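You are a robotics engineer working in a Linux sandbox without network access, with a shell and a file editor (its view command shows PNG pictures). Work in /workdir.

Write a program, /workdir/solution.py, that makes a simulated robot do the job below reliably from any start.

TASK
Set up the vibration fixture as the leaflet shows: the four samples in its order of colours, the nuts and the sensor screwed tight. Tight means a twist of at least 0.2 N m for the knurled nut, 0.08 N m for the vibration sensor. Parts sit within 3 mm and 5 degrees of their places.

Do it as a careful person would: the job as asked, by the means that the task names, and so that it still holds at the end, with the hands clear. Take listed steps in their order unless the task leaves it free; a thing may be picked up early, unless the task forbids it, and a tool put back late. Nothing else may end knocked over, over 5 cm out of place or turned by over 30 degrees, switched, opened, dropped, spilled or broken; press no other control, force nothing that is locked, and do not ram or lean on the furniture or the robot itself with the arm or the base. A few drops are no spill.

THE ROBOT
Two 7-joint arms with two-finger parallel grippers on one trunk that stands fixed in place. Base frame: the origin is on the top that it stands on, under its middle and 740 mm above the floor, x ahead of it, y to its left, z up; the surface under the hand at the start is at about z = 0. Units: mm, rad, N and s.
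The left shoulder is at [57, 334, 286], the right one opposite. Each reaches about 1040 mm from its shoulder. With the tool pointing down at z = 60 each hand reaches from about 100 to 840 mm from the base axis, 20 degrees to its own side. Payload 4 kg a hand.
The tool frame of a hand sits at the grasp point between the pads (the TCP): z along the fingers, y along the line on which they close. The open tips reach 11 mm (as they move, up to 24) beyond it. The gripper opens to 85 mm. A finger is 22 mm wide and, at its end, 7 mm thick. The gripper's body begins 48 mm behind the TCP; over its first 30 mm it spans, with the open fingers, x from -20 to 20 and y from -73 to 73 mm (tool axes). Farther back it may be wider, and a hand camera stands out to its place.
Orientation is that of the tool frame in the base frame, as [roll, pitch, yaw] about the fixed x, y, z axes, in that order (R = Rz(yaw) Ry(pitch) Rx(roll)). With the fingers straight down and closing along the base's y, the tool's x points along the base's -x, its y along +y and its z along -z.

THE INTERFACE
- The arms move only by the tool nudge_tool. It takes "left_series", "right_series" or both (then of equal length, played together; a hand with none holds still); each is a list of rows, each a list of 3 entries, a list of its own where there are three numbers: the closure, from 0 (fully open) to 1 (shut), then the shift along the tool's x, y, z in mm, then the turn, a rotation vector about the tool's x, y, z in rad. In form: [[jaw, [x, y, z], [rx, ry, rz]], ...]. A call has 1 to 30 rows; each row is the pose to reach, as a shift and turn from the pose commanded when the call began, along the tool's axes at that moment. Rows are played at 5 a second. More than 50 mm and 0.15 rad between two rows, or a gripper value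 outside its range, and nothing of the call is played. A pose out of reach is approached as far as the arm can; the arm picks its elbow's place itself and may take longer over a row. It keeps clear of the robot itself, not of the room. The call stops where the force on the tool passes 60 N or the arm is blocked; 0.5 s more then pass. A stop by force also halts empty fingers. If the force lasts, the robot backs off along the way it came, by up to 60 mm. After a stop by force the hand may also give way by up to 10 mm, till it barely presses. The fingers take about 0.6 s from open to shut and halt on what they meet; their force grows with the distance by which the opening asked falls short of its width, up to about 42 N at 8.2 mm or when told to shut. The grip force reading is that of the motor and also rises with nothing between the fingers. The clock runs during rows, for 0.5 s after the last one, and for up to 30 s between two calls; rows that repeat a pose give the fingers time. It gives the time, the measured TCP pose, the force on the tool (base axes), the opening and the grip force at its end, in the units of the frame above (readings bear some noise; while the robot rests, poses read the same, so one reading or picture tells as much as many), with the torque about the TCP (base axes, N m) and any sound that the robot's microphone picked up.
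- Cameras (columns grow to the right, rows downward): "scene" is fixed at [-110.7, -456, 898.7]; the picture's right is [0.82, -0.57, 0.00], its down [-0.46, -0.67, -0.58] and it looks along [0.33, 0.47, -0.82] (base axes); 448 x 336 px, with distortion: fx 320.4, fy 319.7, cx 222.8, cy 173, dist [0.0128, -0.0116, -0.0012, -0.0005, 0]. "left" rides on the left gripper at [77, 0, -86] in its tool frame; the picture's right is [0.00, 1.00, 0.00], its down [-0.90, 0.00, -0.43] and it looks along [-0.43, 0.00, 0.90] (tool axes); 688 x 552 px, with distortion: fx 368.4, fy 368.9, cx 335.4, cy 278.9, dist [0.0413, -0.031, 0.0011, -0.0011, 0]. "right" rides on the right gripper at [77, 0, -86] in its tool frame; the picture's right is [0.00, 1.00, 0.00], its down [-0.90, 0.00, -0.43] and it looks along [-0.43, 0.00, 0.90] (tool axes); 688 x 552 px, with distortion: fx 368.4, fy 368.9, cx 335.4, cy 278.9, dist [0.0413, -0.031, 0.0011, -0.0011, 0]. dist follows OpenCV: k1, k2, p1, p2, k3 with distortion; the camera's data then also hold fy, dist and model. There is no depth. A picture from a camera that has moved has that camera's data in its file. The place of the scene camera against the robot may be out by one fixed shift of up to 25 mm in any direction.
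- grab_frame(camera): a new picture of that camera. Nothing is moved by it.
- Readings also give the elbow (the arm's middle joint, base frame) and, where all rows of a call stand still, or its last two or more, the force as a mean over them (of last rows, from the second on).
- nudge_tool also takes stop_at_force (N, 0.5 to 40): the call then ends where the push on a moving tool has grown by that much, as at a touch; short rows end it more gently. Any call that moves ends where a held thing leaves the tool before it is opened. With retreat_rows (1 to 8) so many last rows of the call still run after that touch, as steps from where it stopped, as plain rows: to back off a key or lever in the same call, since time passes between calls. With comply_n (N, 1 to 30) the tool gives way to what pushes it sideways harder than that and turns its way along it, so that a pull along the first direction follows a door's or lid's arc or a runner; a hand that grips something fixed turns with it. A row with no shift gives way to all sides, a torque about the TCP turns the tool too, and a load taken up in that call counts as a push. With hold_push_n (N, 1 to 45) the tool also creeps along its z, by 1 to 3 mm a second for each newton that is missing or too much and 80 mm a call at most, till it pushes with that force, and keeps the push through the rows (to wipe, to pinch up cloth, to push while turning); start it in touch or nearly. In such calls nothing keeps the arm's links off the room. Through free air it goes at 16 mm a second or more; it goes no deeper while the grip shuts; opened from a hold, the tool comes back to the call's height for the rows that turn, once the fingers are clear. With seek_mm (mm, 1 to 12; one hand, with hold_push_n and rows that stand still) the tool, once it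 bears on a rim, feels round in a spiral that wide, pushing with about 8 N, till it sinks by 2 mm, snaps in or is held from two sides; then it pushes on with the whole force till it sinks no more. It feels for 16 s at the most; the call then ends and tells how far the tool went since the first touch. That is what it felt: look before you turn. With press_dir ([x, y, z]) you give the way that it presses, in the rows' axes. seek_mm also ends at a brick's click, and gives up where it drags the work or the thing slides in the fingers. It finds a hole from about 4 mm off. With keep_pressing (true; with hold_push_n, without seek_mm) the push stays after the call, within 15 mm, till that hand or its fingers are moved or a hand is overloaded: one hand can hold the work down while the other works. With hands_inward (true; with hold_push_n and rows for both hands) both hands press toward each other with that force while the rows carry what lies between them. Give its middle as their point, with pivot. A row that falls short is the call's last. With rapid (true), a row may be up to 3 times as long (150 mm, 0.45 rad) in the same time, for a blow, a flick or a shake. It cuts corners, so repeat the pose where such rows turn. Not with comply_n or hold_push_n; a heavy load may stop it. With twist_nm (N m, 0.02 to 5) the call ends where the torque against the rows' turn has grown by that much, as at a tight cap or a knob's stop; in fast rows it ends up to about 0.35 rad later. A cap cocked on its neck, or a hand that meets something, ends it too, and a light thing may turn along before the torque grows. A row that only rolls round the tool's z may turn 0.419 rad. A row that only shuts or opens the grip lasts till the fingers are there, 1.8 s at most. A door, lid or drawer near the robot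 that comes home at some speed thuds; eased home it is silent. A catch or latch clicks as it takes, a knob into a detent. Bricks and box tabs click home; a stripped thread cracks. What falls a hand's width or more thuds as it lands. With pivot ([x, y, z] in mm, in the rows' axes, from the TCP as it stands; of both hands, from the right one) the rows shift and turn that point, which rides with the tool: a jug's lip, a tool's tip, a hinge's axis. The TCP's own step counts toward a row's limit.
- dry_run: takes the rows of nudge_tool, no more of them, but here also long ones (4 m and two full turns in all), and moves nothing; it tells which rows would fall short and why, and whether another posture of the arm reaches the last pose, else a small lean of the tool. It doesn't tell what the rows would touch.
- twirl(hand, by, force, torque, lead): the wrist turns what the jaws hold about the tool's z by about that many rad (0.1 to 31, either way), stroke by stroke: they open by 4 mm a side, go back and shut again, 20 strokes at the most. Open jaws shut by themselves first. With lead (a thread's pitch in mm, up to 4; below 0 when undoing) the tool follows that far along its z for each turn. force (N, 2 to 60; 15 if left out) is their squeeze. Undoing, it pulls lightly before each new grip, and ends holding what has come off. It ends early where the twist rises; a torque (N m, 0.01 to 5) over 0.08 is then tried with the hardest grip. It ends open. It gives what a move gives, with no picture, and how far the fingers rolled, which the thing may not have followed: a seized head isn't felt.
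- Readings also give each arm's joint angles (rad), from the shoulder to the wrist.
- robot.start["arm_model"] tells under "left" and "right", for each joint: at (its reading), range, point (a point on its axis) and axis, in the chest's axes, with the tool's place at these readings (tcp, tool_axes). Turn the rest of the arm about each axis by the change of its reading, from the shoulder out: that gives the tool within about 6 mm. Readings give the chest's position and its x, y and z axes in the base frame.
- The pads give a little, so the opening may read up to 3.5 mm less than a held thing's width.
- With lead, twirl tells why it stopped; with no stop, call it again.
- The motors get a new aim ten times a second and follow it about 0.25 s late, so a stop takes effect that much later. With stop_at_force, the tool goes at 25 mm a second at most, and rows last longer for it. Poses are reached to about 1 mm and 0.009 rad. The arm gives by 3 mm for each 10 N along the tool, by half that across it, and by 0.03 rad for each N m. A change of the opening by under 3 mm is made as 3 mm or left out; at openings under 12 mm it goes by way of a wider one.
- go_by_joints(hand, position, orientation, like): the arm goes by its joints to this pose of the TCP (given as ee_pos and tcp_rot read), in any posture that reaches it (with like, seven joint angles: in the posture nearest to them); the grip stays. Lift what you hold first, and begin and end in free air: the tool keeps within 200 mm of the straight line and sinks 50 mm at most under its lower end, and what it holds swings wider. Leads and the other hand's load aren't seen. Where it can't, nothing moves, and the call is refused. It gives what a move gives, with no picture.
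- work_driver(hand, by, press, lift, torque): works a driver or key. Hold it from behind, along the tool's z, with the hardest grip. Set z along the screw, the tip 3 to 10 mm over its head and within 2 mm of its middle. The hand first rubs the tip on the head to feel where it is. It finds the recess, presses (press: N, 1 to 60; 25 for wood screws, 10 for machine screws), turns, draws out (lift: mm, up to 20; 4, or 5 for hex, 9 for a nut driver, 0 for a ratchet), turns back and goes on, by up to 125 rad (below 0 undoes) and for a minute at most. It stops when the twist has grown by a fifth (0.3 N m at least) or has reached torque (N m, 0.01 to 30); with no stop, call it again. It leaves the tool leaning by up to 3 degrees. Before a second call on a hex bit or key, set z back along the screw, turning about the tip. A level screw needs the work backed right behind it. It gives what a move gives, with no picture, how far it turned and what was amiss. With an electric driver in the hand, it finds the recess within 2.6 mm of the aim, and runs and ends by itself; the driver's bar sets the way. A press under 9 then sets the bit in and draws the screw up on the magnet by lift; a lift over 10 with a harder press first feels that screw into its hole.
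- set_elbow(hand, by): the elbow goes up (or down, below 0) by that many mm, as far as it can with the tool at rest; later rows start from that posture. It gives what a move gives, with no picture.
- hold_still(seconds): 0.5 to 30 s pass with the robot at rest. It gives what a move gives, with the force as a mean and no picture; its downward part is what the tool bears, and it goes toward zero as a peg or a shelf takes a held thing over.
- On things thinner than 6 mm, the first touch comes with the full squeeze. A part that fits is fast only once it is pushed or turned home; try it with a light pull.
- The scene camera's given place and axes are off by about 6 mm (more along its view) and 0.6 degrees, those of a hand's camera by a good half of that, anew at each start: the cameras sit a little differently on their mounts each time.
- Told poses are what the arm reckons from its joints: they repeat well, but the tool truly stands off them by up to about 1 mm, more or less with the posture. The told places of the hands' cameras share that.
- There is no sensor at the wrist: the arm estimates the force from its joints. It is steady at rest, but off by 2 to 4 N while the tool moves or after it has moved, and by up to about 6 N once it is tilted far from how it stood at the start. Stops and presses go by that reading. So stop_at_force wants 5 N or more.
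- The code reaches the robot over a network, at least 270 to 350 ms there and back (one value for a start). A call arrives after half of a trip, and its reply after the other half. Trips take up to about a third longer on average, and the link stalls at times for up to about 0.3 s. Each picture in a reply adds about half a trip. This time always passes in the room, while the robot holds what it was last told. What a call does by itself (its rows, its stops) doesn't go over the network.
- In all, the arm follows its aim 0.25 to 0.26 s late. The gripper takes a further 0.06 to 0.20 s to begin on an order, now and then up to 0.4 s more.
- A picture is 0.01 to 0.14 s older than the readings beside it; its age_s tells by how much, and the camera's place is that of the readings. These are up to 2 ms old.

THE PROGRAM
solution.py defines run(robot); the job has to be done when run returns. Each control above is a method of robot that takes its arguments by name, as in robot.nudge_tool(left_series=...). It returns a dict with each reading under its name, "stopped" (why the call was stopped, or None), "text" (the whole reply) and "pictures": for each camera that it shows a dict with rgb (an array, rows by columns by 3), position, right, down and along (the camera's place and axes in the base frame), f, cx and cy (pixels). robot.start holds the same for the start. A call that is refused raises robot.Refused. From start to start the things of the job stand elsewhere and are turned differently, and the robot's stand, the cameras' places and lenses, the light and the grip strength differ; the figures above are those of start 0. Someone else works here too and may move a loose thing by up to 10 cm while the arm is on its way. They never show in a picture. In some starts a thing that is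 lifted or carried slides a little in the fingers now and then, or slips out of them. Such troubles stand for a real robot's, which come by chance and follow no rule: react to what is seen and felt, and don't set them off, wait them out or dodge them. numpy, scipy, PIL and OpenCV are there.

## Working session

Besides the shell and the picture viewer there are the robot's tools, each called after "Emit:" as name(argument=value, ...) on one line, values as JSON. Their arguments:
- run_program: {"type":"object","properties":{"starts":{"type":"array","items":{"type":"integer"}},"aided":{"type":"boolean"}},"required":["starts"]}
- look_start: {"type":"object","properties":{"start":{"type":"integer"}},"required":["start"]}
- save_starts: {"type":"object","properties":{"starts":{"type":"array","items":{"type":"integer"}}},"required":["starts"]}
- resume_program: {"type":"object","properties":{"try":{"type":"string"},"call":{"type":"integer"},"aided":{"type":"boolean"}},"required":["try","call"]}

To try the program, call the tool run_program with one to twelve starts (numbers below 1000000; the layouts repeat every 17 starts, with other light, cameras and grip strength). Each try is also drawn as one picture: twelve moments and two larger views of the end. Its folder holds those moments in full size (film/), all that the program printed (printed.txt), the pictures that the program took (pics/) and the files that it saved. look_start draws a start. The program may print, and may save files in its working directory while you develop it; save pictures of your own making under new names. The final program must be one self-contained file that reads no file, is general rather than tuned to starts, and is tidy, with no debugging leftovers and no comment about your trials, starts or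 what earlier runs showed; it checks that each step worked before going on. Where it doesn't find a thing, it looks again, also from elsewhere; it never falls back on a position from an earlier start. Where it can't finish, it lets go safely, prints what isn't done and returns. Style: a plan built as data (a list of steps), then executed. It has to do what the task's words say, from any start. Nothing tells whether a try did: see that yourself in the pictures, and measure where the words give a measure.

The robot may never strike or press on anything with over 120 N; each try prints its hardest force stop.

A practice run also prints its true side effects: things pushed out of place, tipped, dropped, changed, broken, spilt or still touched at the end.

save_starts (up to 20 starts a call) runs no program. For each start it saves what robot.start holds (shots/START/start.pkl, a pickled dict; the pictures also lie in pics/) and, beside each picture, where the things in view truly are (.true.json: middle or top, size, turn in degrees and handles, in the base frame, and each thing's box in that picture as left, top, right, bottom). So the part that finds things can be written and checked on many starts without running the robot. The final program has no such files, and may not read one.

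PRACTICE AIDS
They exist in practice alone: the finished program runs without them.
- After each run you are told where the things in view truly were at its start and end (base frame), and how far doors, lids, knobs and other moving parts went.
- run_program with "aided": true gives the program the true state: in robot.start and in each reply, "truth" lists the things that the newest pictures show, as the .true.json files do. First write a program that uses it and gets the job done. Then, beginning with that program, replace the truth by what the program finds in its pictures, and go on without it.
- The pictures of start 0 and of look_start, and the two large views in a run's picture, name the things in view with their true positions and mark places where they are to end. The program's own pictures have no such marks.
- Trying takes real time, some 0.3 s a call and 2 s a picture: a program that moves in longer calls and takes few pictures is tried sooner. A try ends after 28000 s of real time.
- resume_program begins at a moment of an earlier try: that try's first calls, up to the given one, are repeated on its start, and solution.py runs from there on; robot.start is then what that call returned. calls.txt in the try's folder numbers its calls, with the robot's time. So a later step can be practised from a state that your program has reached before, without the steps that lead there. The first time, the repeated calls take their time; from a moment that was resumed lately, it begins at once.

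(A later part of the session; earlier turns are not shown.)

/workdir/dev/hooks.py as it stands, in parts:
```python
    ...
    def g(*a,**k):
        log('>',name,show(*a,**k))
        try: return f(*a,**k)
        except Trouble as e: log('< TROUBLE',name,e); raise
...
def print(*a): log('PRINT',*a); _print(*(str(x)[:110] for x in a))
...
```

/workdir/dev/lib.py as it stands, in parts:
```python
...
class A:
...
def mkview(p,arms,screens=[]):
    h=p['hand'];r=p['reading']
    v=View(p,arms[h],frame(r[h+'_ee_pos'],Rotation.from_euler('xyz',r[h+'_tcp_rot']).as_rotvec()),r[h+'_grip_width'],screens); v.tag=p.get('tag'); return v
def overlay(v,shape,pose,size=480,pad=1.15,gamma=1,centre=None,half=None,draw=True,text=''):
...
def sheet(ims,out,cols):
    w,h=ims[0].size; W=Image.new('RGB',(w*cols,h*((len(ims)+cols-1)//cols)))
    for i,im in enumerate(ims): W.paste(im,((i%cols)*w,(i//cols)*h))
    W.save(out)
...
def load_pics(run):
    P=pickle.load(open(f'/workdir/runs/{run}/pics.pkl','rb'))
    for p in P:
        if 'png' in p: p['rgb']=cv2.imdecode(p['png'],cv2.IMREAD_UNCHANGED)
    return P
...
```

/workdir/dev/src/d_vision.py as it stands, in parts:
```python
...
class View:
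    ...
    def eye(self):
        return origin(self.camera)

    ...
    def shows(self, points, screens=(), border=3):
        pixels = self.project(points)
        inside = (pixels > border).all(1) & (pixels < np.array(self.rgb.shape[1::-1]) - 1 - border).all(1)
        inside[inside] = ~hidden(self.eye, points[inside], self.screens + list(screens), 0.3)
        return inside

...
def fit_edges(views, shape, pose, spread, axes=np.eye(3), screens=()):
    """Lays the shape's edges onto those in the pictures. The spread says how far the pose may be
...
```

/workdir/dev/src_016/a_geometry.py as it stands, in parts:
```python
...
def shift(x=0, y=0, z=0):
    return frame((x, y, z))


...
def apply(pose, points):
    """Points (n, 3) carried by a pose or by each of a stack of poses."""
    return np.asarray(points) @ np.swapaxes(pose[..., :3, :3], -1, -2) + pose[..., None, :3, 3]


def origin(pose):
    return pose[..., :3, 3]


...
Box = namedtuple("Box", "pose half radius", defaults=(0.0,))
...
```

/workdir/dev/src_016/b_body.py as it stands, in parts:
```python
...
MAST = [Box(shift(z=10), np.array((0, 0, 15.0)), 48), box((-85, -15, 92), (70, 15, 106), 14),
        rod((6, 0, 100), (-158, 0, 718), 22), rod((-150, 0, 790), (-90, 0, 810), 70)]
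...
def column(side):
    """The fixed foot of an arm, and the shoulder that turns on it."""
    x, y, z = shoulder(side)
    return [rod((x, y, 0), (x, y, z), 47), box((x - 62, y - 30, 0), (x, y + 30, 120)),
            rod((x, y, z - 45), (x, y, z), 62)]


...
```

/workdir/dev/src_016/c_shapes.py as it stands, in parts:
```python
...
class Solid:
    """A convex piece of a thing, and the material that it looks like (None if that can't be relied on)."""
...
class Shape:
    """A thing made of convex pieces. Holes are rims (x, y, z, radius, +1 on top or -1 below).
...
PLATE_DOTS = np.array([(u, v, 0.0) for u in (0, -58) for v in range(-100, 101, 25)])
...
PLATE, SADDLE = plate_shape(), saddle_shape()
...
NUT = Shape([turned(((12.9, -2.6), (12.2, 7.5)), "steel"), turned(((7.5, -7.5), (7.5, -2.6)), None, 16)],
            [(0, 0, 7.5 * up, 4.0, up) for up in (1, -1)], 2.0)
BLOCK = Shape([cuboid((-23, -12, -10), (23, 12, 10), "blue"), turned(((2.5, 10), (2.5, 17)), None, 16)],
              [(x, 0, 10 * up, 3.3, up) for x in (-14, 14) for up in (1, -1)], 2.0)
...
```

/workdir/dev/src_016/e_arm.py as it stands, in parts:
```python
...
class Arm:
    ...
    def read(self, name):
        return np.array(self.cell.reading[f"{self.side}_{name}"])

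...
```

```bash
cd /workdir && awk '/=== STEP 16 /,0' runs/017_start7/log.txt | cut -c1-200 | head -100
```

```text
[ 1919] === STEP 16 block call 758
[ 1919]   move cost 1.0 stop False 0s
[ 1919] > take left block [427. 116.  10.] grip 1
[ 1921] 760 nudge l6  t=1643 [427.8 116.3  95.5] F [ 0.5  0.2 -0.3] M [-0.04  0.21  0.03] w 85.3 q  
[ 1922] 761 PIC 165 left
[ 1922]     fit BLOCK [-0.3   0.71  0.  ] [0.  0.  0.1] 0.94
[ 1922]     sure block 0.89 moved 0.8
[ 1922]     fit BLOCK [0.44 0.03 0.  ] [ 0.    0.   -2.23] 0.94
[ 1922]     sure block 0.89 moved 0.8
[ 1923] 762 nudge l2  t=1646 [428.  116.4  95.7] F [ 0.2  0.1 -0.4] M [-0.05  0.15  0.01] w 38.9 q  
[ 1926] 763 nudge l15 {'stop_at_force': 10.0} t=1650 [426.6 115.8  30.3] F [ 1.8 -0.4  0.3] M [-0.04  0.27 -0.04] w 38.9 q [0.754, 0.702, 0.332, 1.936, -0.4, 0.572, -1.175] 
[ 1927] 764 PIC 166 left
[ 1927]     fit BLOCK [-0.22 -0.3  -0.01] [0.   0.   0.01] 0.97
[ 1928] 765 nudge l2  t=1652 [426.7 115.6  30.5] F [ 1.6 -0.3  0.7] M [-0.07  0.26 -0.06] w 24.0 q  
[ 1931] 766 nudge l6  t=1654 [426.8 116.6  95.3] F [ 0.9 -0.7 -1.3] M [ 0.04  0.29 -0.11] w 24.0 q  
[ 1932] 767 PIC 167 left
[ 1932]     fit BLOCK [ 0.05 -0.98 -0.02] [0.03 0.21 0.09] 0.90
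[ 1932]     fit BLOCK [ 0.1  -0.98 -0.12] [0.03 0.2  0.1 ] 0.90
[ 1932]   HOLD [ 0.24 -0.98  0.04] [-0.03  0.21 -0.09] true-est sensor block [-0.11  1.52  0.01] tilt 1
[ 1934] 769 nudge l13  t=1656 [368.6 110.3 150.2] F [ 1.8 -0.5  0.4] M [0.09 0.41 0.12] w 0.0 q [0.995, 0.386, 0.499, 1.991, -0.25, 0.813, -1.532]  heard: thud stopped in row 5 (left hand): the held t
[ 1934] PRINT Mishap: the left arm stopped in row 5 (left hand): the held thing left the tool; the commanded pose is now the measured one
[ 1934] > recover 
[ 1935] 770 nudge l2  t=1657 [368.8 109.9 150.1] F [ 0.7 -0.3 -0.4] M [-0.06  0.24  0.12] w 0.0 q  
[ 1936] 771 nudge l2  t=1660 [368.9 109.9 150.1] F [ 0.8 -0.3 -0.4] M [-0.07  0.25  0.12] w 85.3 q  
[ 1937] 773 nudge l4  t=1662 [344.6  77.  236.9] F [ 0.8  0.7 -0.2] M [-0.12  0.19 -0.05] w 85.3 q  
[ 1938] 774 PIC 168 left
[ 1938]     fit BLOCK [-2.53 -1.7   0.  ] [0.  0.  3.1] 0.50
[ 1939]     fit BLOCK [-2.9   0.41  0.  ] [0.   0.   2.66] 0.90
[ 1939]     fit BLOCK [0.42 0.31 0.  ] [0. 0. 4.] 0.42
[ 1939]     fit BLOCK [3.02 0.04 0.  ] [-0.    0.   -0.31] 0.40
[ 1939]   SEARCH [('block', [450.0, 117.0, 12.0])]
[ 1953]   move cost 19.0 stop True 14s
[ 1953] > take left block [450. 117.  12.] grip (np.float64(27.0), np.float64(1.4))
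[ 1964] 776 nudge l22  t=1682 [412.2 100.6 146.9] F [ 0.3 -0.7  1.2] M [-0.1   0.07  0.06] w 85.3 q [0.623, 0.464, -0.04, 1.827, 0.161, 0.873, 0.611] 
[ 1966] 777 nudge l13  t=1686 [452.3 114.   94.9] F [ 0.8  1.  -0.9] M [-0.19  0.19  0.16] w 85.3 q [0.204, 0.644, -0.445, 1.792, 0.375, 0.791, 1.962] 
[ 1967] 778 PIC 169 left
[ 1967]     fit BLOCK [-0.29 -0.07  0.  ] [0. 0. 1.] 0.88
[ 1967]     sure block 0.87 moved 0.3
[ 1968]     fit BLOCK [-4.34  2.16  0.  ] [0.  0.  4.3] 0.38
[ 1968]     sure block 0.57 moved 3.0
[ 1968]     fit BLOCK [-6.16  0.27  0.  ] [ 0.    0.   -2.06] 0.88
[ 1968]     sure block 0.87 moved 0.3
[ 1968]     fit BLOCK [ 0.32 -1.48  0.  ] [-0.    0.   -0.41] 0.49
[ 1968]     sure block 0.68 moved 11.5
[ 1968]     fit BLOCK [5.09 0.37 0.  ] [-0.    0.    0.12] 0.32
[ 1968]     sure block 0.00 moved 6.3
[ 1969] 779 nudge l2  t=1688 [451.9 114.3  94.8] F [ 0.4  0.8 -0.2] M [-0.2   0.15  0.13] w 41.6 q  
[ 1971] 780 nudge l14 {'stop_at_force': 10.0} t=1692 [452.1 113.1  30.6] F [ 0.6 -0.5  0.8] M [-0.1   0.21  0.12] w 41.6 q [0.257, 0.759, -0.374, 1.836, 0.447, 0.63, 1.878] 
[ 1972] 781 PIC 170 left
[ 1972]     fit BLOCK [ 0.51 -1.12  0.03] [ 0.   -0.   -0.03] 0.92
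[ 1974] 782 nudge l2  t=1694 [452.  112.9  30.3] F [ 0.5 -0.6  0.7] M [-0.14  0.26  0.12] w 27.3 q  
[ 1977] 783 nudge l6  t=1696 [452.5 113.6  95. ] F [ 0.8  0.2 -0.8] M [-0.06  0.35 -0.11] w 26.7 q  
[ 1978] 784 PIC 171 left
[ 1978]     fit BLOCK [ 0.43 -0.21  0.  ] [0.   0.18 0.07] 0.21
[ 1978]     fit BLOCK [ 0.07 -0.24  0.47] [-0.    0.46  0.12] 0.21
[ 1978]     fit BLOCK [ 0.1  -0.27  4.41] [0.   0.45 0.08] 0.21
[ 1978]     fit BLOCK [ 0.13 -0.3   3.2 ] [-0.   -0.91  0.1 ] 0.19
[ 1978]     fit BLOCK [ 0.08 -0.25  4.43] [ 0.01 -5.03  0.06] 0.21
[ 1978]     fit BLOCK [-0.   -0.21 -0.64] [ 0.01 -0.12  0.01] 0.03
[ 1978]     fit BLOCK [-0.08 -0.17 -6.28] [ 0.01 -3.8  -0.03] 0.06
[ 1978]     fit BLOCK [ 0.04 -0.23  3.44] [0.01 2.29 0.1 ] 0.14
[ 1978]   HOLD [-0.62  0.    0.49] [0. 0. 0.] true-est sensor block [-0.89 -0.48  0.4 ] tilt 91
[ 1978] < TROUBLE take the block can't be made out in the fingers
[ 1978] PRINT Mishap: the block can't be made out in the fingers
[ 1978] > recover 
[ 1980] 785 nudge l2  t=1698 [452.2 113.7  94.4] F [ 1.   0.2 -0.8] M [-0.06  0.38 -0.1 ] w 26.7 q  
[ 1982] 786 nudge l3 {'stop_at_force': 15} t=1700 [453.2 114.3 108.8] F [ 1.5 -0.8 -0.9] M [ 0.12  0.28 -0.07] w 26.7 q  
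[ 1983] 787 nudge l2  t=1701 [452.9 113.9 130.2] F [ 0.6 -0.4 -1. ] M [0.26 0.19 0.02] w 26.7 q  
[ 1984] > put_down [ 208.57 -199.21   12.  ] [90.  0.  0.]
[ 1990] 789 nudge l18  t=1706 [ 210.8 -203.9   95.8] F [ 1.2 -0.2  0.8] M [-0.02  0.27  0.1 ] w 26.7 q [1.019, 0.85, -0.517, 1.384, 0.454, 1.025, 1.511] 
[ 1992] 790 PIC 172 left
[ 1992]     fit BLOCK [ 0.42 -0.21  0.  ] [-0.    0.19  0.09] 0.21
[ 1992]     fit BLOCK [ 0.07 -0.22  0.44] [0.   0.45 0.1 ] 0.21
[ 1992]     fit BLOCK [ 0.1  -0.27  4.38] [0.   0.44 0.11] 0.21
[ 1992]     fit BLOCK [ 0.12 -0.27  3.2 ] [ 0.   -0.66  0.08] 0.19
[ 1992]     fit BLOCK [ 0.08 -0.24  4.4 ] [ 0.01 -5.03  0.12] 0.21
[ 1992]     fit BLOCK [-0.01 -0.11 -0.61] [ 0.   -0.28  0.05] 0.03
[ 1992]     fit BLOCK [-0.08  0.02 -6.46] [ 0.   -3.39 -0.08] 0.06
[ 1992]     fit BLOCK [ 0.04 -0.13  3.31] [0.   2.48 0.11] 0.13
[ 1992]   HOLD [-0.62  0.    0.49] [0. 0. 0.] true-est sensor block [-0.5  -0.51 -0.16] tilt 90
[ 1997] 791 nudge l15 {'stop_at_force': 7.0} t=1710 [ 208.3 -203.5   30.2] F [0.6 0.5 2.6] M [-0.13  0.26  0.04] w 26.7 q [1.035, 0.944, -0.482, 1.431, 0.501, 0.888, 1.482] 
[ 1998] 792 nudge l2  t=1712 [ 208.1 -203.6   28.1] F [ 0.8 -1.   0. ] M [0.06 0.36 0.01] w 42.1 q  
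[ 1999] 793 nudge l4 {'stop_at_force': 15} t=1714 [ 208.6 -203.9   49. ] F [ 0.3 -0.8  0. ] M [-0.07  0.2  -0.12] w 42.1 q  
[ 2000] 794 nudge l4  t=1716 [ 208.4 -203.3   93.8] F [ 1.7 -0.5 -0.3] M [ 0.07  0.41 -0.02] w 42.1 q  
[ 2001] 795 nudge l2  t=1717 [ 208.5 -203.4   93.7] F [ 1.7 -0.5 -0.2] M [ 0.07  0.4  -0.02] w 84.8 q  
[ 2002] 796 nudge l4 {'stop_at_force': 15} t=1719 [ 208.6 -203.8  113.7] F [ 2.  -0.6 -0.3] M [-0.01  0.52 -0.06] w 84.8 q  
[ 2003] 797 nudge l4  t=1720 [ 209.1 -203.5  158.8] F [0.9 0.1 0.3] M [-0.09  0.24  0.23] w 84.8 q  
[ 2010]   move cost 13.3 stop True 7s
[ 2010] > take left block [ 209. -199.   12.] grip 19
[ 2018] 799 nudge l21  t=1733 [ 208.9 -229.6   87.6] F [1.7 0.3 0.4] M [0.06 0.43 0.14] w 84.8 q [1.328, 1.218, -0.108, 0.555, 0.178, 1.785, 0.185] 
[ 2019] 800 PIC 173 left
[ 2020]     fit BLOCK [ 0.13 -7.74  0.  ] [0.   0.   0.39] 0.87
[ 2020]     sure block 0.90 moved 7.7
[ 2020]     fit BLOCK [-0.54  0.06  0.  ] [0.   0.   0.78] 0.46
[ 2020]     sure block 0.69 moved 5.7
[ 2020]     fit BLOCK [0.22 0.33 0.  ] [0.   0.   0.39] 0.87
[ 2020]     sure block 0.90 moved 7.7
[ 2020]     fit BLOCK [ 3.79 -3.52  0.  ] [ 0.    0.   -0.45] 0.14
[ 2020]     sure block 0.00 moved 29.7
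[ 2020]     fit BLOCK [-0.35 -2.31  0.  ] [-0.    0.    0.42] 0.36
```

```bash
cd /workdir && awk '/=== STEP 16 /,0' runs/017_start7/log.txt | cut -c1-200 | sed -n '101,220p' | grep -vE "fit BLOCK.* 0\.[0-4].$|sure block 0\.[0-6]" | head -70
```

```text
[ 2021] 801 nudge l2  t=1736 [ 209.1 -229.6   88.4] F [1.5 0.2 0.5] M [0.06 0.39 0.11] w 60.8 q  
[ 2024] 802 nudge l15 {'stop_at_force': 10.0} t=1740 [ 210.2 -219.    27.1] F [ 1.2 -0.9  1.5] M [-0.04  0.12  0.27] w 60.8 q [1.316, 1.246, -0.11, 0.693, 0.18, 1.621, 0.162] 
[ 2025] 803 PIC 174 left
[ 2025]     fit BLOCK [-0.11  0.34  0.14] [ 0.    0.   -0.05] 0.88
[ 2026] 804 nudge l2  t=1742 [ 209.9 -218.8   27.2] F [ 1.8 -0.5  1.6] M [-0.04  0.22  0.27] w 45.9 q  
[ 2029] 805 nudge l6  t=1744 [ 209.7 -236.7   87.9] F [0.7 1.  0.3] M [-0.31  0.24  0.17] w 45.9 q  
[ 2030] 806 PIC 175 left
[ 2030]     fit BLOCK [ 0.13 -0.98 -0.01] [-0.1  -0.07  0.23] 0.83
[ 2030]     fit BLOCK [ 0.04 -0.99  0.03] [-0.11 -0.04  0.23] 0.83
[ 2030]   HOLD [-0.37 -0.98  0.36] [-0.   -0.07 -0.25] true-est sensor block [-5.82 -0.34  2.19] tilt 90
[ 2030] > put_down [290.39 280.48  10.  ] [  0.     0.   132.52]
[ 2039] 808 nudge l22  t=1751 [328.6 291.2 148.1] F [ 0.6 -1.  -2.5] M [-0.25  0.28  0.05] w 45.9 q [-0.654, 0.979, -0.595, 1.677, -0.112, 1.515, 2.468] 
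[ 2040] 809 nudge l4  t=1753 [331.6 319.4  59.2] F [ 0.8 -0.3 -2.1] M [-0.46  0.3   0.11] w 45.9 q  
[ 2042] 810 PIC 176 left
[ 2042]     fit BLOCK [-0.    0.01  0.  ] [-0.01  0.34  0.12] 0.83
[ 2042]     fit BLOCK [0.01 0.01 0.04] [-0.01  0.38  0.12] 0.83
[ 2042]   HOLD [-0.37 -0.97  0.36] [ 0.11  0.27 -0.29] true-est sensor block [-5.93 -0.69  1.42] tilt 179
[ 2046] 811 nudge l15 {'stop_at_force': 7.0} t=1757 [302.6 290.6  28.6] F [ 0.6 -1.2 -0.2] M [-0.35  0.13 -0.03] w 45.9 q [-0.66, 1.255, -0.529, 1.681, -0.009, 1.33, 2.592]  stopped in row 15 (left ha
[ 2047] 812 nudge l2  t=1759 [302.6 290.7  28.5] F [ 0.6 -0.9 -1. ] M [-0.35  0.14 -0.04] w 61.3 q  
[ 2048] 813 nudge l4 {'stop_at_force': 15} t=1761 [302.7 290.7  48.1] F [ 1.1 -0.2 -1.1] M [-0.4   0.15 -0.22] w 61.3 q  
[ 2049] 814 nudge l4  t=1762 [332.5 318.5  67. ] F [ 1.6 -1.  -1.8] M [-0.56  0.22 -0.02] w 61.3 q  
[ 2050] 815 nudge l2  t=1764 [332.5 318.5  67. ] F [ 1.6 -1.1 -1.8] M [-0.55  0.21 -0.02] w 85.3 q  
[ 2051]   move cost 1.7 stop False 0s
[ 2051] > take right block [290. 280.  10.] grip 0
[ 2054] 817 nudge l21  t=1770 [289.1 721.2 409.1] F [ 1.  -0.2 -1. ] M [-0.02  0.33  0.11] w 85.3 q [-1.134, 0.354, -0.152, 1.101, 0.054, 1.696, 2.14] 
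[ 2055] 818 dry right hand would fall short: row 22 (row 22: joint 4, 6 at its end (1 is at the shoulder); short by 
[ 2058] 820 nudge r22  t=1776 [299.2 186.1 121.9] F [-1.1  0.3 -1. ] M [-0.06 -0.07 -0.09] w 85.3 q [0.595, 0.904, -0.819, 1.389, 0.476, 0.993, 0.813] 
[ 2059] 821 nudge r2  t=1777 [299.3 268.2  95.2] F [-2.5  1.1  0.1] M [-0.16 -0.35 -0.11] w 85.3 q  
[ 2060] 822 set_e  {'hand': 'right', 'by': 50.43607450049899} t=1780 [299.2 268.7  95.7] F [-0.9 -0.5  0.3] M [ 0.04 -0.07 -0.07] w 85.3 q [1.068, 0.923, -0.019, 1.124, -0.258, 1.023, 1.363] 
[ 2061] 823 PIC 177 right
[ 2062]     fit BLOCK [-2.8 -0.9  0. ] [0.   0.   0.46] 0.63
[ 2062]     sure block 0.79 moved 2.9
[ 2062]     fit BLOCK [-0.27  0.33  0.  ] [0.   0.   0.45] 0.63
[ 2062]     sure block 0.79 moved 2.9
[ 2062]     fit BLOCK [ 0.28 -1.7   0.  ] [0.   0.   0.83] 0.54
[ 2062]     sure block 0.70 moved 3.8
[ 2063] 824 nudge r2  t=1783 [299.6 268.4  95.5] F [-1.2 -0.5  0.4] M [ 0.05 -0.09 -0.12] w 39.2 q  
[ 2066] 825 nudge r15 {'stop_at_force': 10.0} t=1787 [296.5 275.   32. ] F [0.4 0.  1.2] M [-0.17  0.13 -0.11] w 39.2 q [1.065, 1.021, -0.042, 1.138, -0.253, 0.913, 1.384] 
[ 2066] 826 PIC 178 right
[ 2067] 827 nudge r2  t=1788 [296.5 275.   32.3] F [0.4 0.  1.2] M [-0.21  0.11 -0.11] w 39.2 q  
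[ 2067] < TROUBLE take the block was not between the fingers as it should be
[ 2067] PRINT Mishap: the block was not between the fingers as it should be
[ 2067] > recover 
[ 2068] 828 nudge r4 {'stop_at_force': 15} t=1790 [296.5 274.5  52.6] F [-0.1  0.2 -0.7] M [-0.12  0.04 -0.23] w 39.2 q  
[ 2069] 829 nudge r4  t=1792 [303.9 267.   96.1] F [0.2 0.1 0.2] M [-0.07  0.11 -0.11] w 39.2 q  
[ 2070] 830 nudge r2  t=1794 [304.4 266.7  95.7] F [-0.6 -0.8 -0.9] M [ 0.02  0.   -0.15] w 84.8 q  
[ 2072] 832 nudge r4  t=1796 [316.2 237.5 235.9] F [-1.3  0.   0.6] M [-0.13 -0.17 -0.09] w 84.8 q  
[ 2073] 833 PIC 179 right
[ 2073]     fit BLOCK [-0.15  0.07  0.  ] [ 0.    0.   -0.04] 0.85
[ 2073]     fit BLOCK [-0.15  2.03  0.  ] [-0.    0.    1.35] 0.51
[ 2074]   SEARCH [('block', [291.0, 281.0, 10.0])]
[ 2074]   move cost 1.2 stop False 0s
[ 2074] > take right block [291. 281.  10.] grip 1
[ 2078] 835 nudge r22  t=1804 [297.2 271.6 122.1] F [ 0.   1.3 -0.2] M [-0.3   0.06 -0.02] w 84.8 q [1.412, 0.99, 0.613, 0.969, -0.567, 1.304, -1.178] 
[ 2079] 836 nudge r5  t=1806 [291.7 279.   96.4] F [-1.1 -0.5 -1.5] M [ 0.02 -0.16 -0.02] w 84.8 q  
[ 2080] 837 PIC 180 right
[ 2081]     fit BLOCK [2.18 0.17 0.  ] [ 0.    0.   -0.36] 0.61
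[ 2081]     sure block 0.79 moved 2.2
[ 2081]     fit BLOCK [-2.    0.21  0.  ] [ 0.   0.  -0.4] 0.63
[ 2081]     sure block 0.79 moved 2.2
[ 2082] 838 nudge r2  t=1808 [291.8 278.8  96.4] F [-1.2 -0.2 -1.6] M [-0.03 -0.19 -0.02] w 39.7 q  
[ 2084] 839 nudge r14 {'stop_at_force': 10.0} t=1812 [290.1 281.9  29.3] F [-0.6  2.2 -0.1] M [-0.35 -0.02  0.1 ] w 39.7 q [1.464, 1.159, 0.696, 0.955, -0.679, 1.229, -1.705] 
[ 2085] 840 PIC 181 right
[ 2086] 841 nudge r2  t=1814 [290.1 282.3  29.7] F [-0.6  2.3  0.1] M [-0.37 -0.03  0.12] w 39.7 q  
[ 2086] < TROUBLE take the block was not between the fingers as it should be
[ 2086] PRINT Mishap: the block was not between the fingers as it should be
[ 2086] > recover 
[ 2087] 842 nudge r4 {'stop_at_force': 15} t=1816 [290.5 282.   49.5] F [-1.   2.6 -1.8] M [-0.43 -0.13 -0.12] w 39.7 q  
[ 2088] 843 nudge r4  t=1818 [289.8 282.9  93.9] F [ 0.   2.2 -0.2] M [-0.2   0.04 -0.09] w 39.7 q  
[ 2089] 844 nudge r2  t=1820 [289.9 282.9  94. ] F [ 0.   2.1 -0.2] M [-0.21  0.03 -0.11] w 85.3 q  
```

```bash
cd /workdir && grep -E "=== STEP|Mishap|SEARCH|> take|> put_down|part nut|move cost" runs/017_start16/log.txt | cut -c1-200 | head -70
```

```text
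[  257]   SEARCH [('red sample', [230.0, -90.0, 13.0]), ('green sample', [-77.0, -152.0, 13.0]), ('blue sample', [-26.0, 105.0, 13.0]), ('bar', [536.0, 312.0, 6.0]), ('bar', [536.0, 312.0, 6.0]), ('sa
[  257] part nut [117.  34.   8.]
[  257] part nut [ 237. -200.    8.]
[  257] part nut [  29. -140.    8.]
[  257] part nut [440.  33.   8.]
[  257] === STEP 0 saddle call 105
[  258]   move cost 2.0 stop False 0s
[  258] > take right saddle [224. 273.  10.] grip 0
[  320] === STEP 1 saddle call 127
[  320]   move cost 2.1 stop False 0s
[  320] > take left saddle [454. 291.  10.] grip 0
[  364] === STEP 2 red sample call 152
[  365]   move cost 0.6 stop False 1s
[  365] > take left red sample [230. -90.  13.] grip 2
[  402] === STEP 3 blue sample call 174
[  402]   move cost 1.3 stop False 1s
[  402] > take right blue sample [-26. 105.  13.] grip 0
[  449] === STEP 4 white sample call 201
[  450]   move cost 0.8 stop False 1s
[  450] > take right white sample [ 125. -142.   13.] grip 2
[  489] === STEP 5 green sample call 222
[  489]   move cost 1.7 stop False 1s
[  489] > take left green sample [ -77. -152.   13.] grip 1
[  545] === STEP 6 bar call 249
[  545]   move cost 0.8 stop False 0s
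[  545] > take left bar [536. 312.   6.] grip 0
[  558]   SEARCH [('bar', [612.0, 345.0, 6.0])]
[  558] PRINT Mishap: the bar is no longer where it was
[  559]   move cost 0.6 stop False 0s
[  559] > take left bar [536. 312.   6.] grip 0
[  594] === STEP 7 bar call 279
[  594]   move cost 0.7 stop False 0s
[  594] > take left bar [612. 345.   6.] grip 0
[  633] === STEP 8 nut call 300
[  634]   move cost 1.4 stop False 1s
[  634] > take left nut [ 237. -200.    8.] grip 0
[  801] === STEP 9 nut call 374
[  802]   move cost 1.1 stop False 1s
[  802] > take left nut [  29. -140.    8.] grip 0
[  815] PRINT Mishap: the left arm stopped in row 6 (left hand): the held thing left the tool; the commanded pose is now the measured one
[  828]   SEARCH [('nut', [30.0, -148.0, 8.0])]
[  828]   move cost 1.1 stop False 1s
[  828] > take left nut [  30. -148.    8.] grip 0
[ 1007] === STEP 10 nut call 465
[ 1007]   move cost 1.1 stop False 0s
[ 1007] > take left nut [440.  33.   8.] grip 0
[ 1024] PRINT Mishap: the left arm stopped in row 4 (left hand): the held thing left the tool; the commanded pose is now the measured one
[ 1030]   SEARCH [('nut', None)]
[ 1031]   move cost 2.5 stop False 0s
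[ 1031] > take left nut [117.  34.   8.] grip 0
[ 1189] === STEP 11 nut call 558
[ 1323]   SEARCH [('nut', None)]
[ 1485]   SEARCH [('nut', None)]
[ 1485] PRINT Mishap: no nut is to be found
[ 1624]   SEARCH [('nut', None)]
[ 1787]   SEARCH [('nut', None)]
[ 1787] PRINT Mishap: no nut is to be found
[ 1907]   SEARCH [('nut', None)]
[ 2101]   SEARCH [('nut', None)]
[ 2101] PRINT Mishap: no nut is to be found
[ 2253]   SEARCH [('nut', [771.0, 32.0, 11.0])]
[ 2259] PRINT Mishap: no hand can get at the nut
[ 2381]   SEARCH [('nut', None)]
[ 2568]   SEARCH [('nut', None)]
[ 2568] PRINT Mishap: no nut is to be found
[ 2702]   SEARCH [('nut', None)]
[ 2901]   SEARCH [('nut', [757.0, 43.0, 11.0])]
[ 2906] PRINT Mishap: no hand can get at the nut
[ 3045]   SEARCH [('nut', None)]
[ 3199]   SEARCH [('nut', None)]
```

```bash
cd /workdir && cat dev/sf.py dev/sf2.py; python3 dev/sf.py 017_start15 78 80
```

```text
exec(open('dev/lib.py').read())
idx=[int(a) for a in sys.argv[2:]]; n=len(idx)
show_fits(sys.argv[1],idx,cols=min(n,3) if n<=9 else 4,scale=1.0 if n<=6 else 0.7 if n<=9 else 0.6)
exec(open('dev/lib.py').read())
ims=[]
for arg in sys.argv[1:]:
    run,i=arg.split(':'); i=int(i); P=load_pics(run); F=pickle.load(open(f'/workdir/runs/{run}/fits.pkl','rb'))
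    p=P[i]; a=A(p['hand']); a.mount=p['mount']; v=mkview(p,{p['hand']:a})
    k,name,p0,p1,su,*_=[f for f in F if f[0]==i and f[1]!='PLATE'][-1]
    sh=globals().get(name) if name!='sample' else sample_shape('red')
    u=v.project(apply(p1,sh.corners)); u=u[(u>0).all(1)&(u<(688,552)).all(1)]; c=(u.min(0)+u.max(0))/2; h=int(np.ptp(u,axis=0).max()/2)+15
    im=Image.fromarray((255*(v.rgb/255.)**0.7).astype(np.uint8)).crop((int(c[0])-h,int(c[1])-h,int(c[0])+h,int(c[1])+h)).resize((620,620),Image.BICUBIC); d=ImageDraw.Draw(im)
    pts=apply(p1,sh.outline(apply(inv(p1),[v.eye])[0])[0]); pts=pts[v.shows(pts)]
    for x,y in (v.project(pts)+.5-c.astype(int)+h)*310/h: d.ellipse((x-1,y-1,x+1,y+1),fill=(255,0,255))
    d.text((3,3),f'{arg} {su:.2f}',fill='red'); ims.append(im)
sheet(ims,'dev/m1.png',min(3,len(ims)))
```

View /workdir/dev/m1.png

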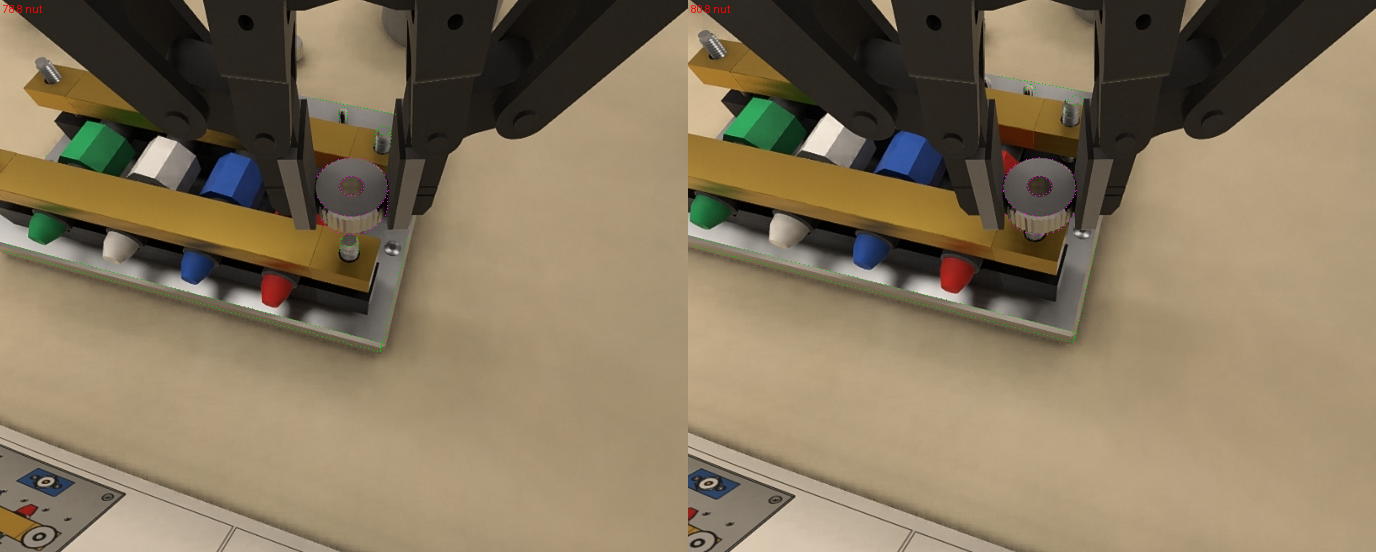

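```bash
cd /workdir && cat > dev/t4.py <<'EOF'
exec(open('dev/lib.py').read())
run='017_start15'; P=load_pics(run); F=pickle.load(open(f'/workdir/runs/{run}/fits.pkl','rb')); ims=[]
for i,cen in ((78,(50,115,0)),(80,(50,115,0)),(78,(32,96,50)),(80,(-32,96,50))):
    p=P[i]; a=A(p['hand']); a.mount=p['mount']; v=mkview(p,{p['hand']:a})
    k,name,p0,p1,su,*_=[f for f in F if f[0]==i and f[1]=='PLATE'][-1]
    c=apply(p0,[cen])[0]
    for q in (p0,p1): ims.append(overlay(v,PLATE,q,400,centre=c,half=45,gamma=0.8,text=f'{i}').rotate(180))
sheet(ims,'dev/m1.png',4)
EOF
python3 dev/t4.py
```

```text
(no output)
```

View /workdir/dev/m1.png

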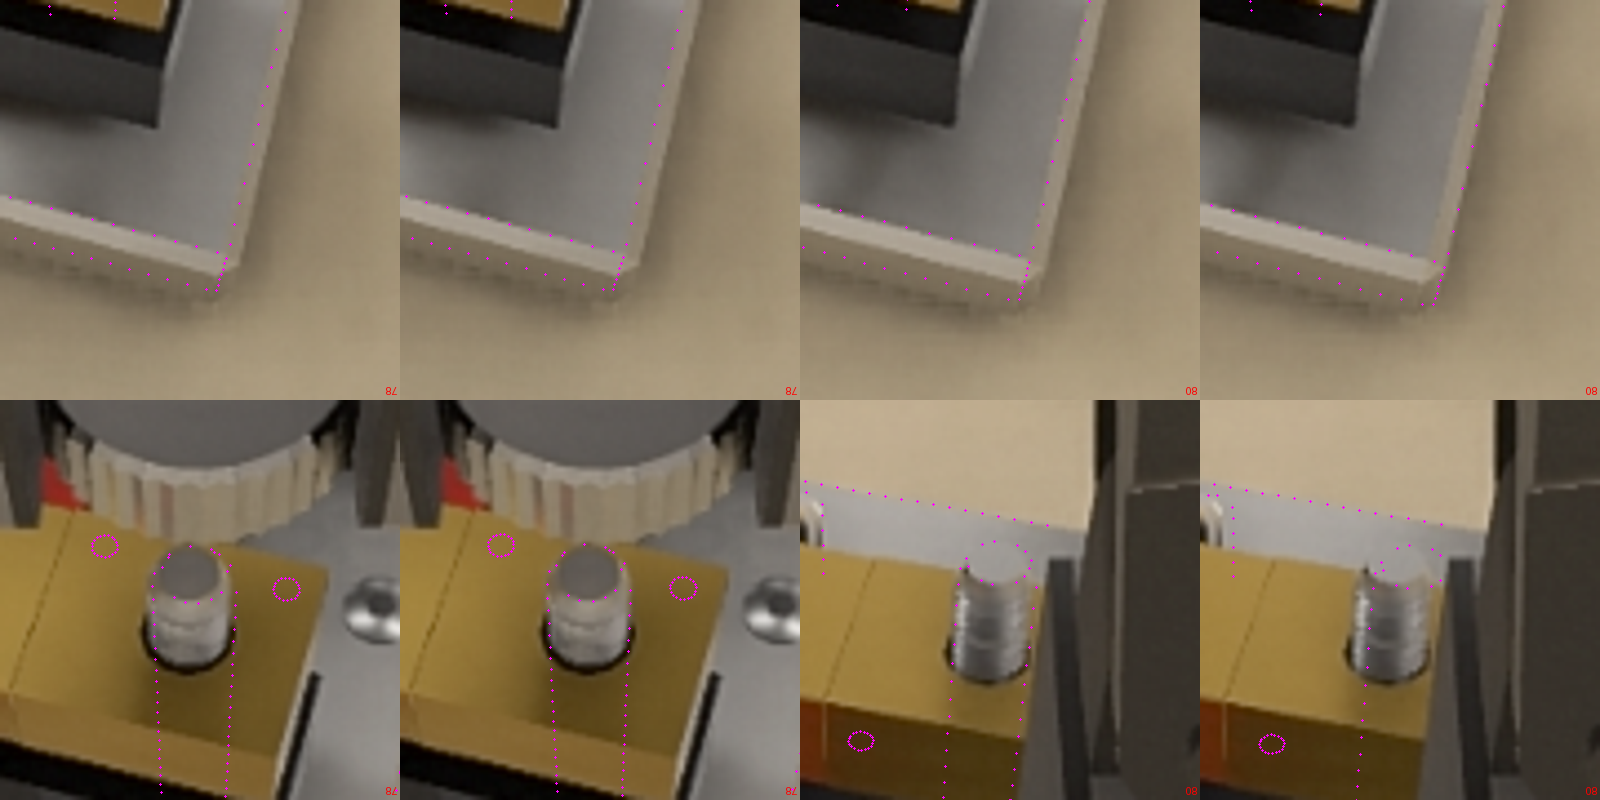

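```bash
cd /workdir && cat > dev/ev_plate.py <<'EOF'
exec(open('dev/lib.py').read())
def plate2(b,grow=0.0,du=0.0,stud_least=0):
    S=PLATE.solids
    body=Solid([(-25+du+x*(81+grow+b-i),y*(120+grow+b-j),z) for x in(-1,1) for y in(-1,1) for i,j,z in((b,b,0),(b,0,-b),(0,b,-b),(b,0,b-18),(0,b,b-18),(b,b,-18))],'grey')
    return Shape([body]+S[1:],[(u,v,0,1.7,1) for u,v,_ in PLATE_DOTS],least=stud_least)
def cases(runs,every=1):
    for run in runs:
        P=pickle.load(open(f'/workdir/runs/{run}/pics.pkl','rb')); F=pickle.load(open(f'/workdir/runs/{run}/fits.pkl','rb'))
        for f in [f for f in F if f[1]=='PLATE' and P[f[0]]['tag']][::every]:
            p=dict(P[f[0]]); p['rgb']=cv2.imdecode(p['png'],cv2.IMREAD_UNCHANGED); a=A(p['hand']); a.mount=p['mount']
            yield run,f,mkview(p,{p['hand']:a})
if __name__=='__main__':
    models={'old':PLATE,**{(b,g):plate2(b,g) for b,g in((1.5,0),(2,0),(2.5,0),(2,-0.4),(2,0.4),(1.5,0.4))}}
    R={k:[] for k in models}
    for run,f,v in cases(['017_start2','017_start3','017_start7','017_start16','017_start15'],9):
        for k,m in models.items():
            q,s=fit_edges([v],m,f[2],f[5],f[6],[Box(*b) for b in f[7]]); c=np.array([[*origin(v.tool)[:2],60]])
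            R[k].append((s,norm((apply(q@inv(f[2]),c)-c)[0,:2])))
    for k,r in R.items(): r=np.array(r); print(k,len(r),'support',r[:,0].mean().round(3),'shift pct',np.percentile(r[:,1],[50,90,97,100]))
EOF
python3 dev/ev_plate.py
```

```text
old 54 support 0.794 shift pct [0.73 1.54 1.73 2.14]
(1.5, 0) 54 support 0.851 shift pct [0.62 1.02 1.09 1.33]
(2, 0) 54 support 0.86 shift pct [0.62 1.11 1.24 1.33]
(2.5, 0) 54 support 0.83 shift pct [0.66 1.35 1.48 1.53]
(2, -0.4) 54 support 0.863 shift pct [0.77 1.07 1.3  1.32]
(2, 0.4) 54 support 0.853 shift pct [0.73 1.4  1.63 1.66]
(1.5, 0.4) 54 support 0.844 shift pct [0.57 1.19 1.4  1.51]
```

```bash
cd /workdir && cat > dev/t4.py <<'EOF'
exec(open('dev/lib.py').read())
run='017_start7'; P=load_pics(run); F=pickle.load(open(f'/workdir/runs/{run}/fits.pkl','rb')); ims=[]
for i in (168,169,170,171,173,174,177,179):
    p=P[i]; a=A(p['hand']); a.mount=p['mount']; v=mkview(p,{p['hand']:a})
    k,name,p0,p1,su,*_=max([f for f in F if f[0]==i and f[1]=='BLOCK'],key=lambda f:f[4])
    ims.append(overlay(v,BLOCK,p1,380,1.5,gamma=0.8,text=f'{i} {su:.2f}'))
sheet(ims,'dev/m1.png',4)
EOF
python3 dev/t4.py
```

```text
(no output)
```

View /workdir/dev/m1.png

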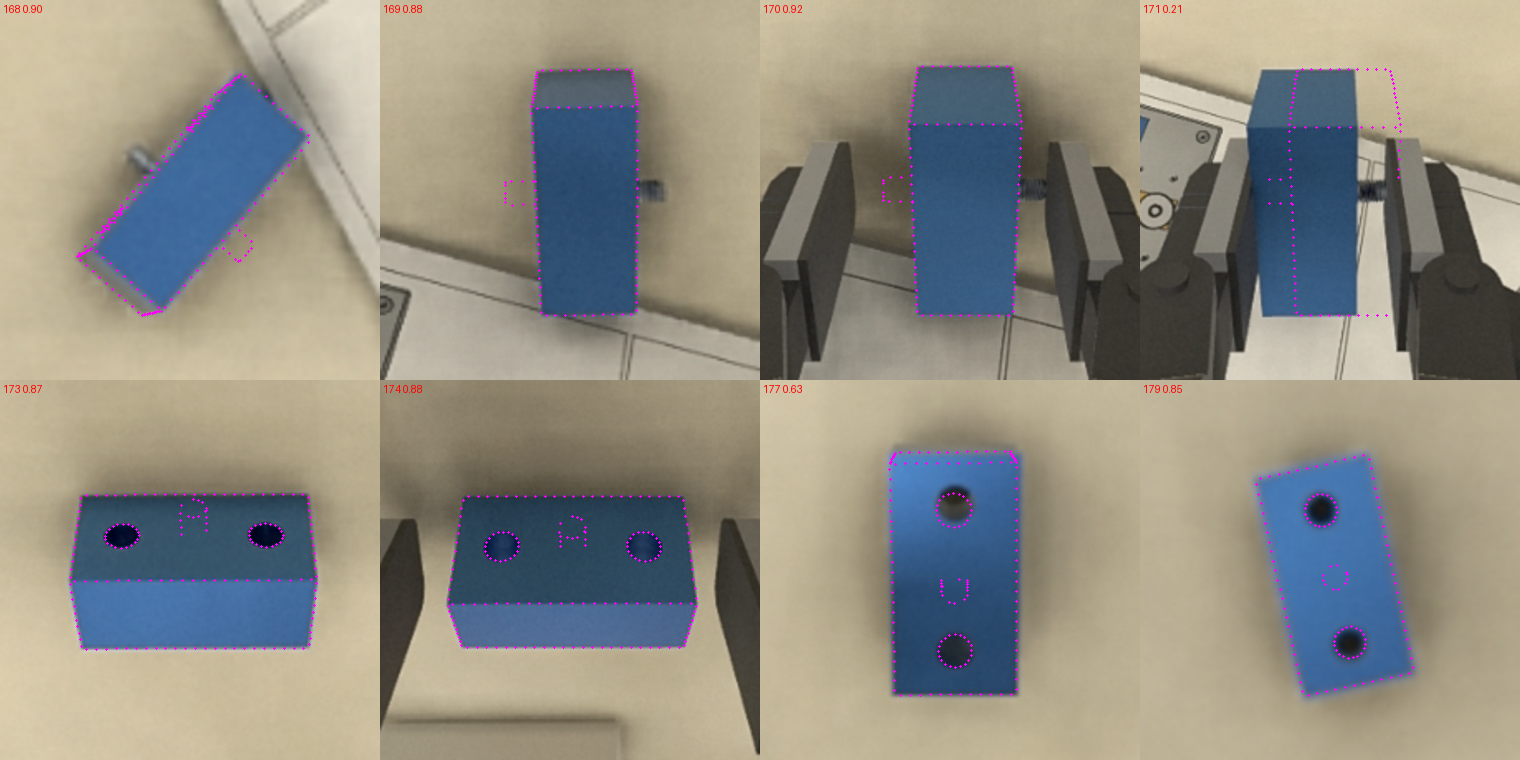

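View /workdir/runs/017_start16/film.png

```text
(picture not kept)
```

```bash
cd /workdir && cat > dev/t4.py <<'EOF'
exec(open('dev/lib.py').read())
run='017_start16'; P=pickle.load(open(f'/workdir/runs/{run}/pics.pkl','rb')); d=pickle.load(open(f'/workdir/runs/{run}/cell.pkl','rb')); ims=[]
X=np.array([[-178,-248,13.]]); print(apply(inv(d['plate']),X),len(P))
seen=[]
for i,p in enumerate(P):
    for t in p['truth'] or []:
        if 'nut' in t['name'] and t['centre'][2]<30 and int(p['tag'].split()[0] if p['tag'] else 0)>=10: seen.append((i,t['centre'],t['tilt'],t['yaw']))
print(seen[:16])
for i in [s[0] for s in seen if s[1][0]<-100][:6]:
    p=P[i]; p['rgb']=cv2.imdecode(p['png'],cv2.IMREAD_UNCHANGED); a=A(p['hand']); a.mount=p['mount']; v=mkview(p,{p['hand']:a})
    ims.append(overlay(v,NUT,shift(*X[0]),400,centre=X[0],half=110,draw=False,text=f'{i} {v.eye.round()}'))
sheet(ims,'dev/m1.png',3)
EOF
python3 dev/t4.py
```

```text
[[ -97.25 -600.98   -4.6 ]] 377
[(109, [441.0, 33.0, 8.0], 0, -76.0), (110, [441.0, 33.0, 8.0], 0, -76.0), (112, [119.0, 33.0, 8.0], 0, -90.0), (112, [-178.0, -248.0, 13.0], 91, -131.0), (113, [119.0, 33.0, 8.0], 0, -90.0), (113, [-178.0, -248.0, 13.0], 91, -131.0), (114, [119.0, 33.0, 8.0], 0, -90.0), (114, [-178.0, -248.0, 13.0], 91, -131.0), (115, [-178.0, -248.0, 13.0], 91, -131.0), (116, [-178.0, -248.0, 13.0], 91, -131.0), (117, [-178.0, -248.0, 13.0], 91, -131.0), (118, [-178.0, -248.0, 13.0], 91, -131.0), (119, [-178.0, -248.0, 13.0], 91, -131.0), (120, [-178.0, -248.0, 13.0], 91, -131.0), (121, [-178.0, -248.0, 13.0], 91, -131.0), (122, [-178.0, -248.0, 13.0], 91, -131.0)]
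```

View /workdir/dev/m1.png

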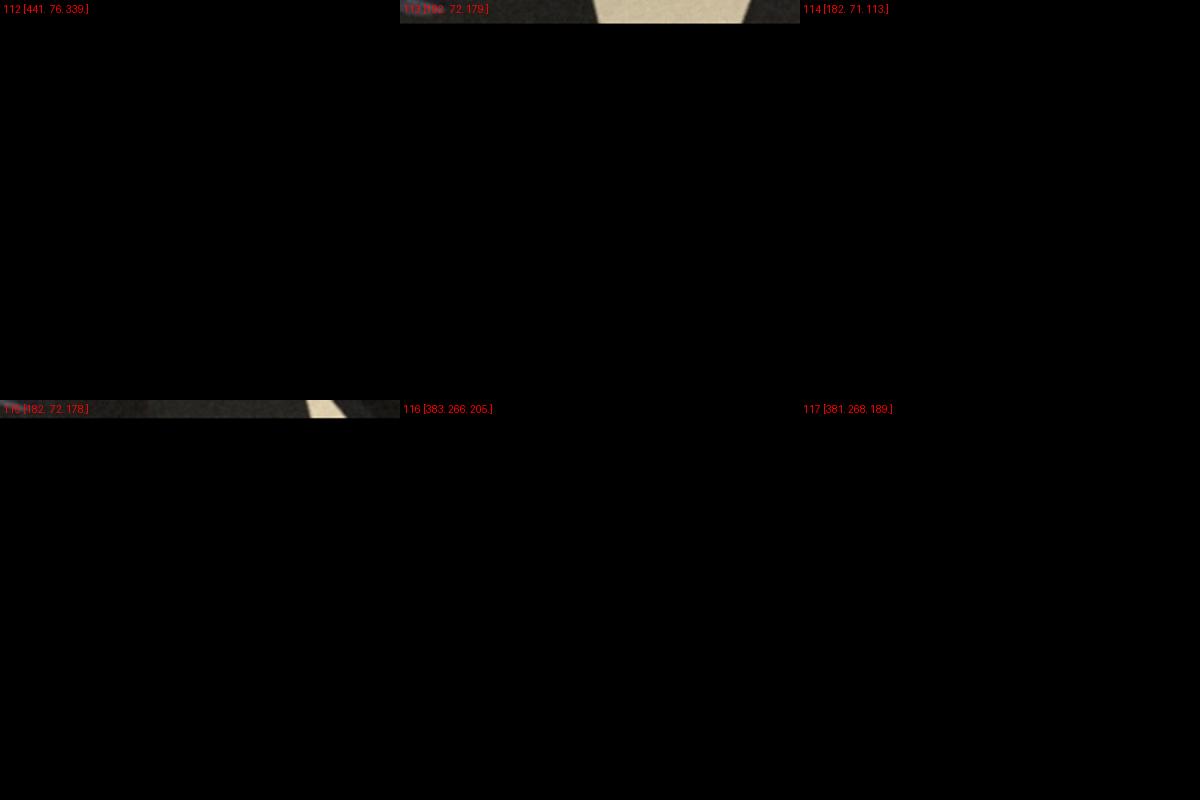

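```bash
cd /workdir && cat > dev/t4.py <<'EOF'
exec(open('dev/lib.py').read())
run='017_start16'; P=pickle.load(open(f'/workdir/runs/{run}/pics.pkl','rb')); d=pickle.load(open(f'/workdir/runs/{run}/cell.pkl','rb')); ims=[]
X=np.array([[-178,-248,13.]]); G=[]
for i,p in enumerate(P):
    if i<112: continue
    p=dict(p,rgb=cv2.imdecode(p['png'],cv2.IMREAD_UNCHANGED)); a=A(p['hand']); a.mount=p['mount']; v=mkview(p,{p['hand']:a},MAST+column('right'))
    if v.shows(X,border=20)[0]: G.append((norm(v.eye-X[0]),i,overlay(v,NUT,shift(*X[0]),400,centre=X[0],half=110,draw=False,text=f'{i} {v.eye.round()}')))
print([(round(g[0]),g[1]) for g in G])
sheet([g[2] for g in sorted(G,key=lambda g:g[0])[::3][:6]],'dev/m1.png',3)
EOF
python3 dev/t4.py; grep -B3 -A8 "row 4 (left" runs/017_start16/log.txt | cut -c1-220 | head -14
```

```text
[(541, 129), (446, 134), (466, 137), (610, 139), (445, 140), (332, 153), (365, 156), (522, 157), (527, 160), (448, 170), (610, 172), (446, 174), (332, 187), (365, 190), (522, 192), (597, 199), (450, 203), (466, 207), (592, 208), (593, 209), (310, 213), (526, 227), (457, 238), (610, 240), (462, 241), (413, 249), (604, 250), (444, 253), (309, 258), (359, 264), (501, 270), (526, 272), (458, 283), (607, 285), (463, 286), (585, 288), (442, 289), (317, 295), (391, 302), (538, 309), (516, 315), (419, 317), (436, 319), (610, 320), (442, 321), (335, 334), (364, 337), (520, 338), (527, 341), (448, 350), (610, 354), (445, 355), (331, 362), (365, 372), (504, 373), (535, 374)]
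[ 1021]     fit NUT [ 0.04 -0.57 -0.01] [0.02 0.3  0.  ] 0.72
[ 1022]     fit NUT [ 0.03 -0.58 -0.13] [ 0.02  0.58 -0.  ] 0.67
[ 1022]   HOLD [-0.43 -0.57  0.07] [-0.02  0.3  -0.  ] true-est knurled nut [ 0.79  0.61 -0.02] tilt 0
[ 1024] 476 nudge l11  t=969 [422.1  74.5 149.3] F [-1.7 -0.1 -1.6] M [ 0.1  -0.34  0.09] w 0.0 q [1.031, 0.541, 0.625, 1.778, -0.387, 0.946, -1.553]  heard: thud stopped in row 4 (left hand): the held thing left the too
[ 1024] PRINT Mishap: the left arm stopped in row 4 (left hand): the held thing left the tool; the commanded pose is now the measured one
[ 1024] > recover 
[ 1026] 477 nudge l2  t=971 [422.1  74.5 149.4] F [-1.6  1.3 -2.1] M [-0.07 -0.29  0.08] w 0.0 q  
[ 1027] 478 nudge l2  t=972 [422.1  74.6 149.3] F [-1.5  1.3 -2.1] M [-0.08 -0.29  0.1 ] w 85.1 q  
[ 1029] 480 nudge l5  t=975 [419.3  34.3 236.1] F [-1.2  1.4 -1.4] M [-0.13 -0.17 -0.17] w 85.1 q  
[ 1030] 481 PIC 112 left
[ 1030]   SEARCH [('nut', None)]
[ 1031]   move cost 2.5 stop False 0s
[ 1031] > take left nut [117.  34.   8.] grip 0
```

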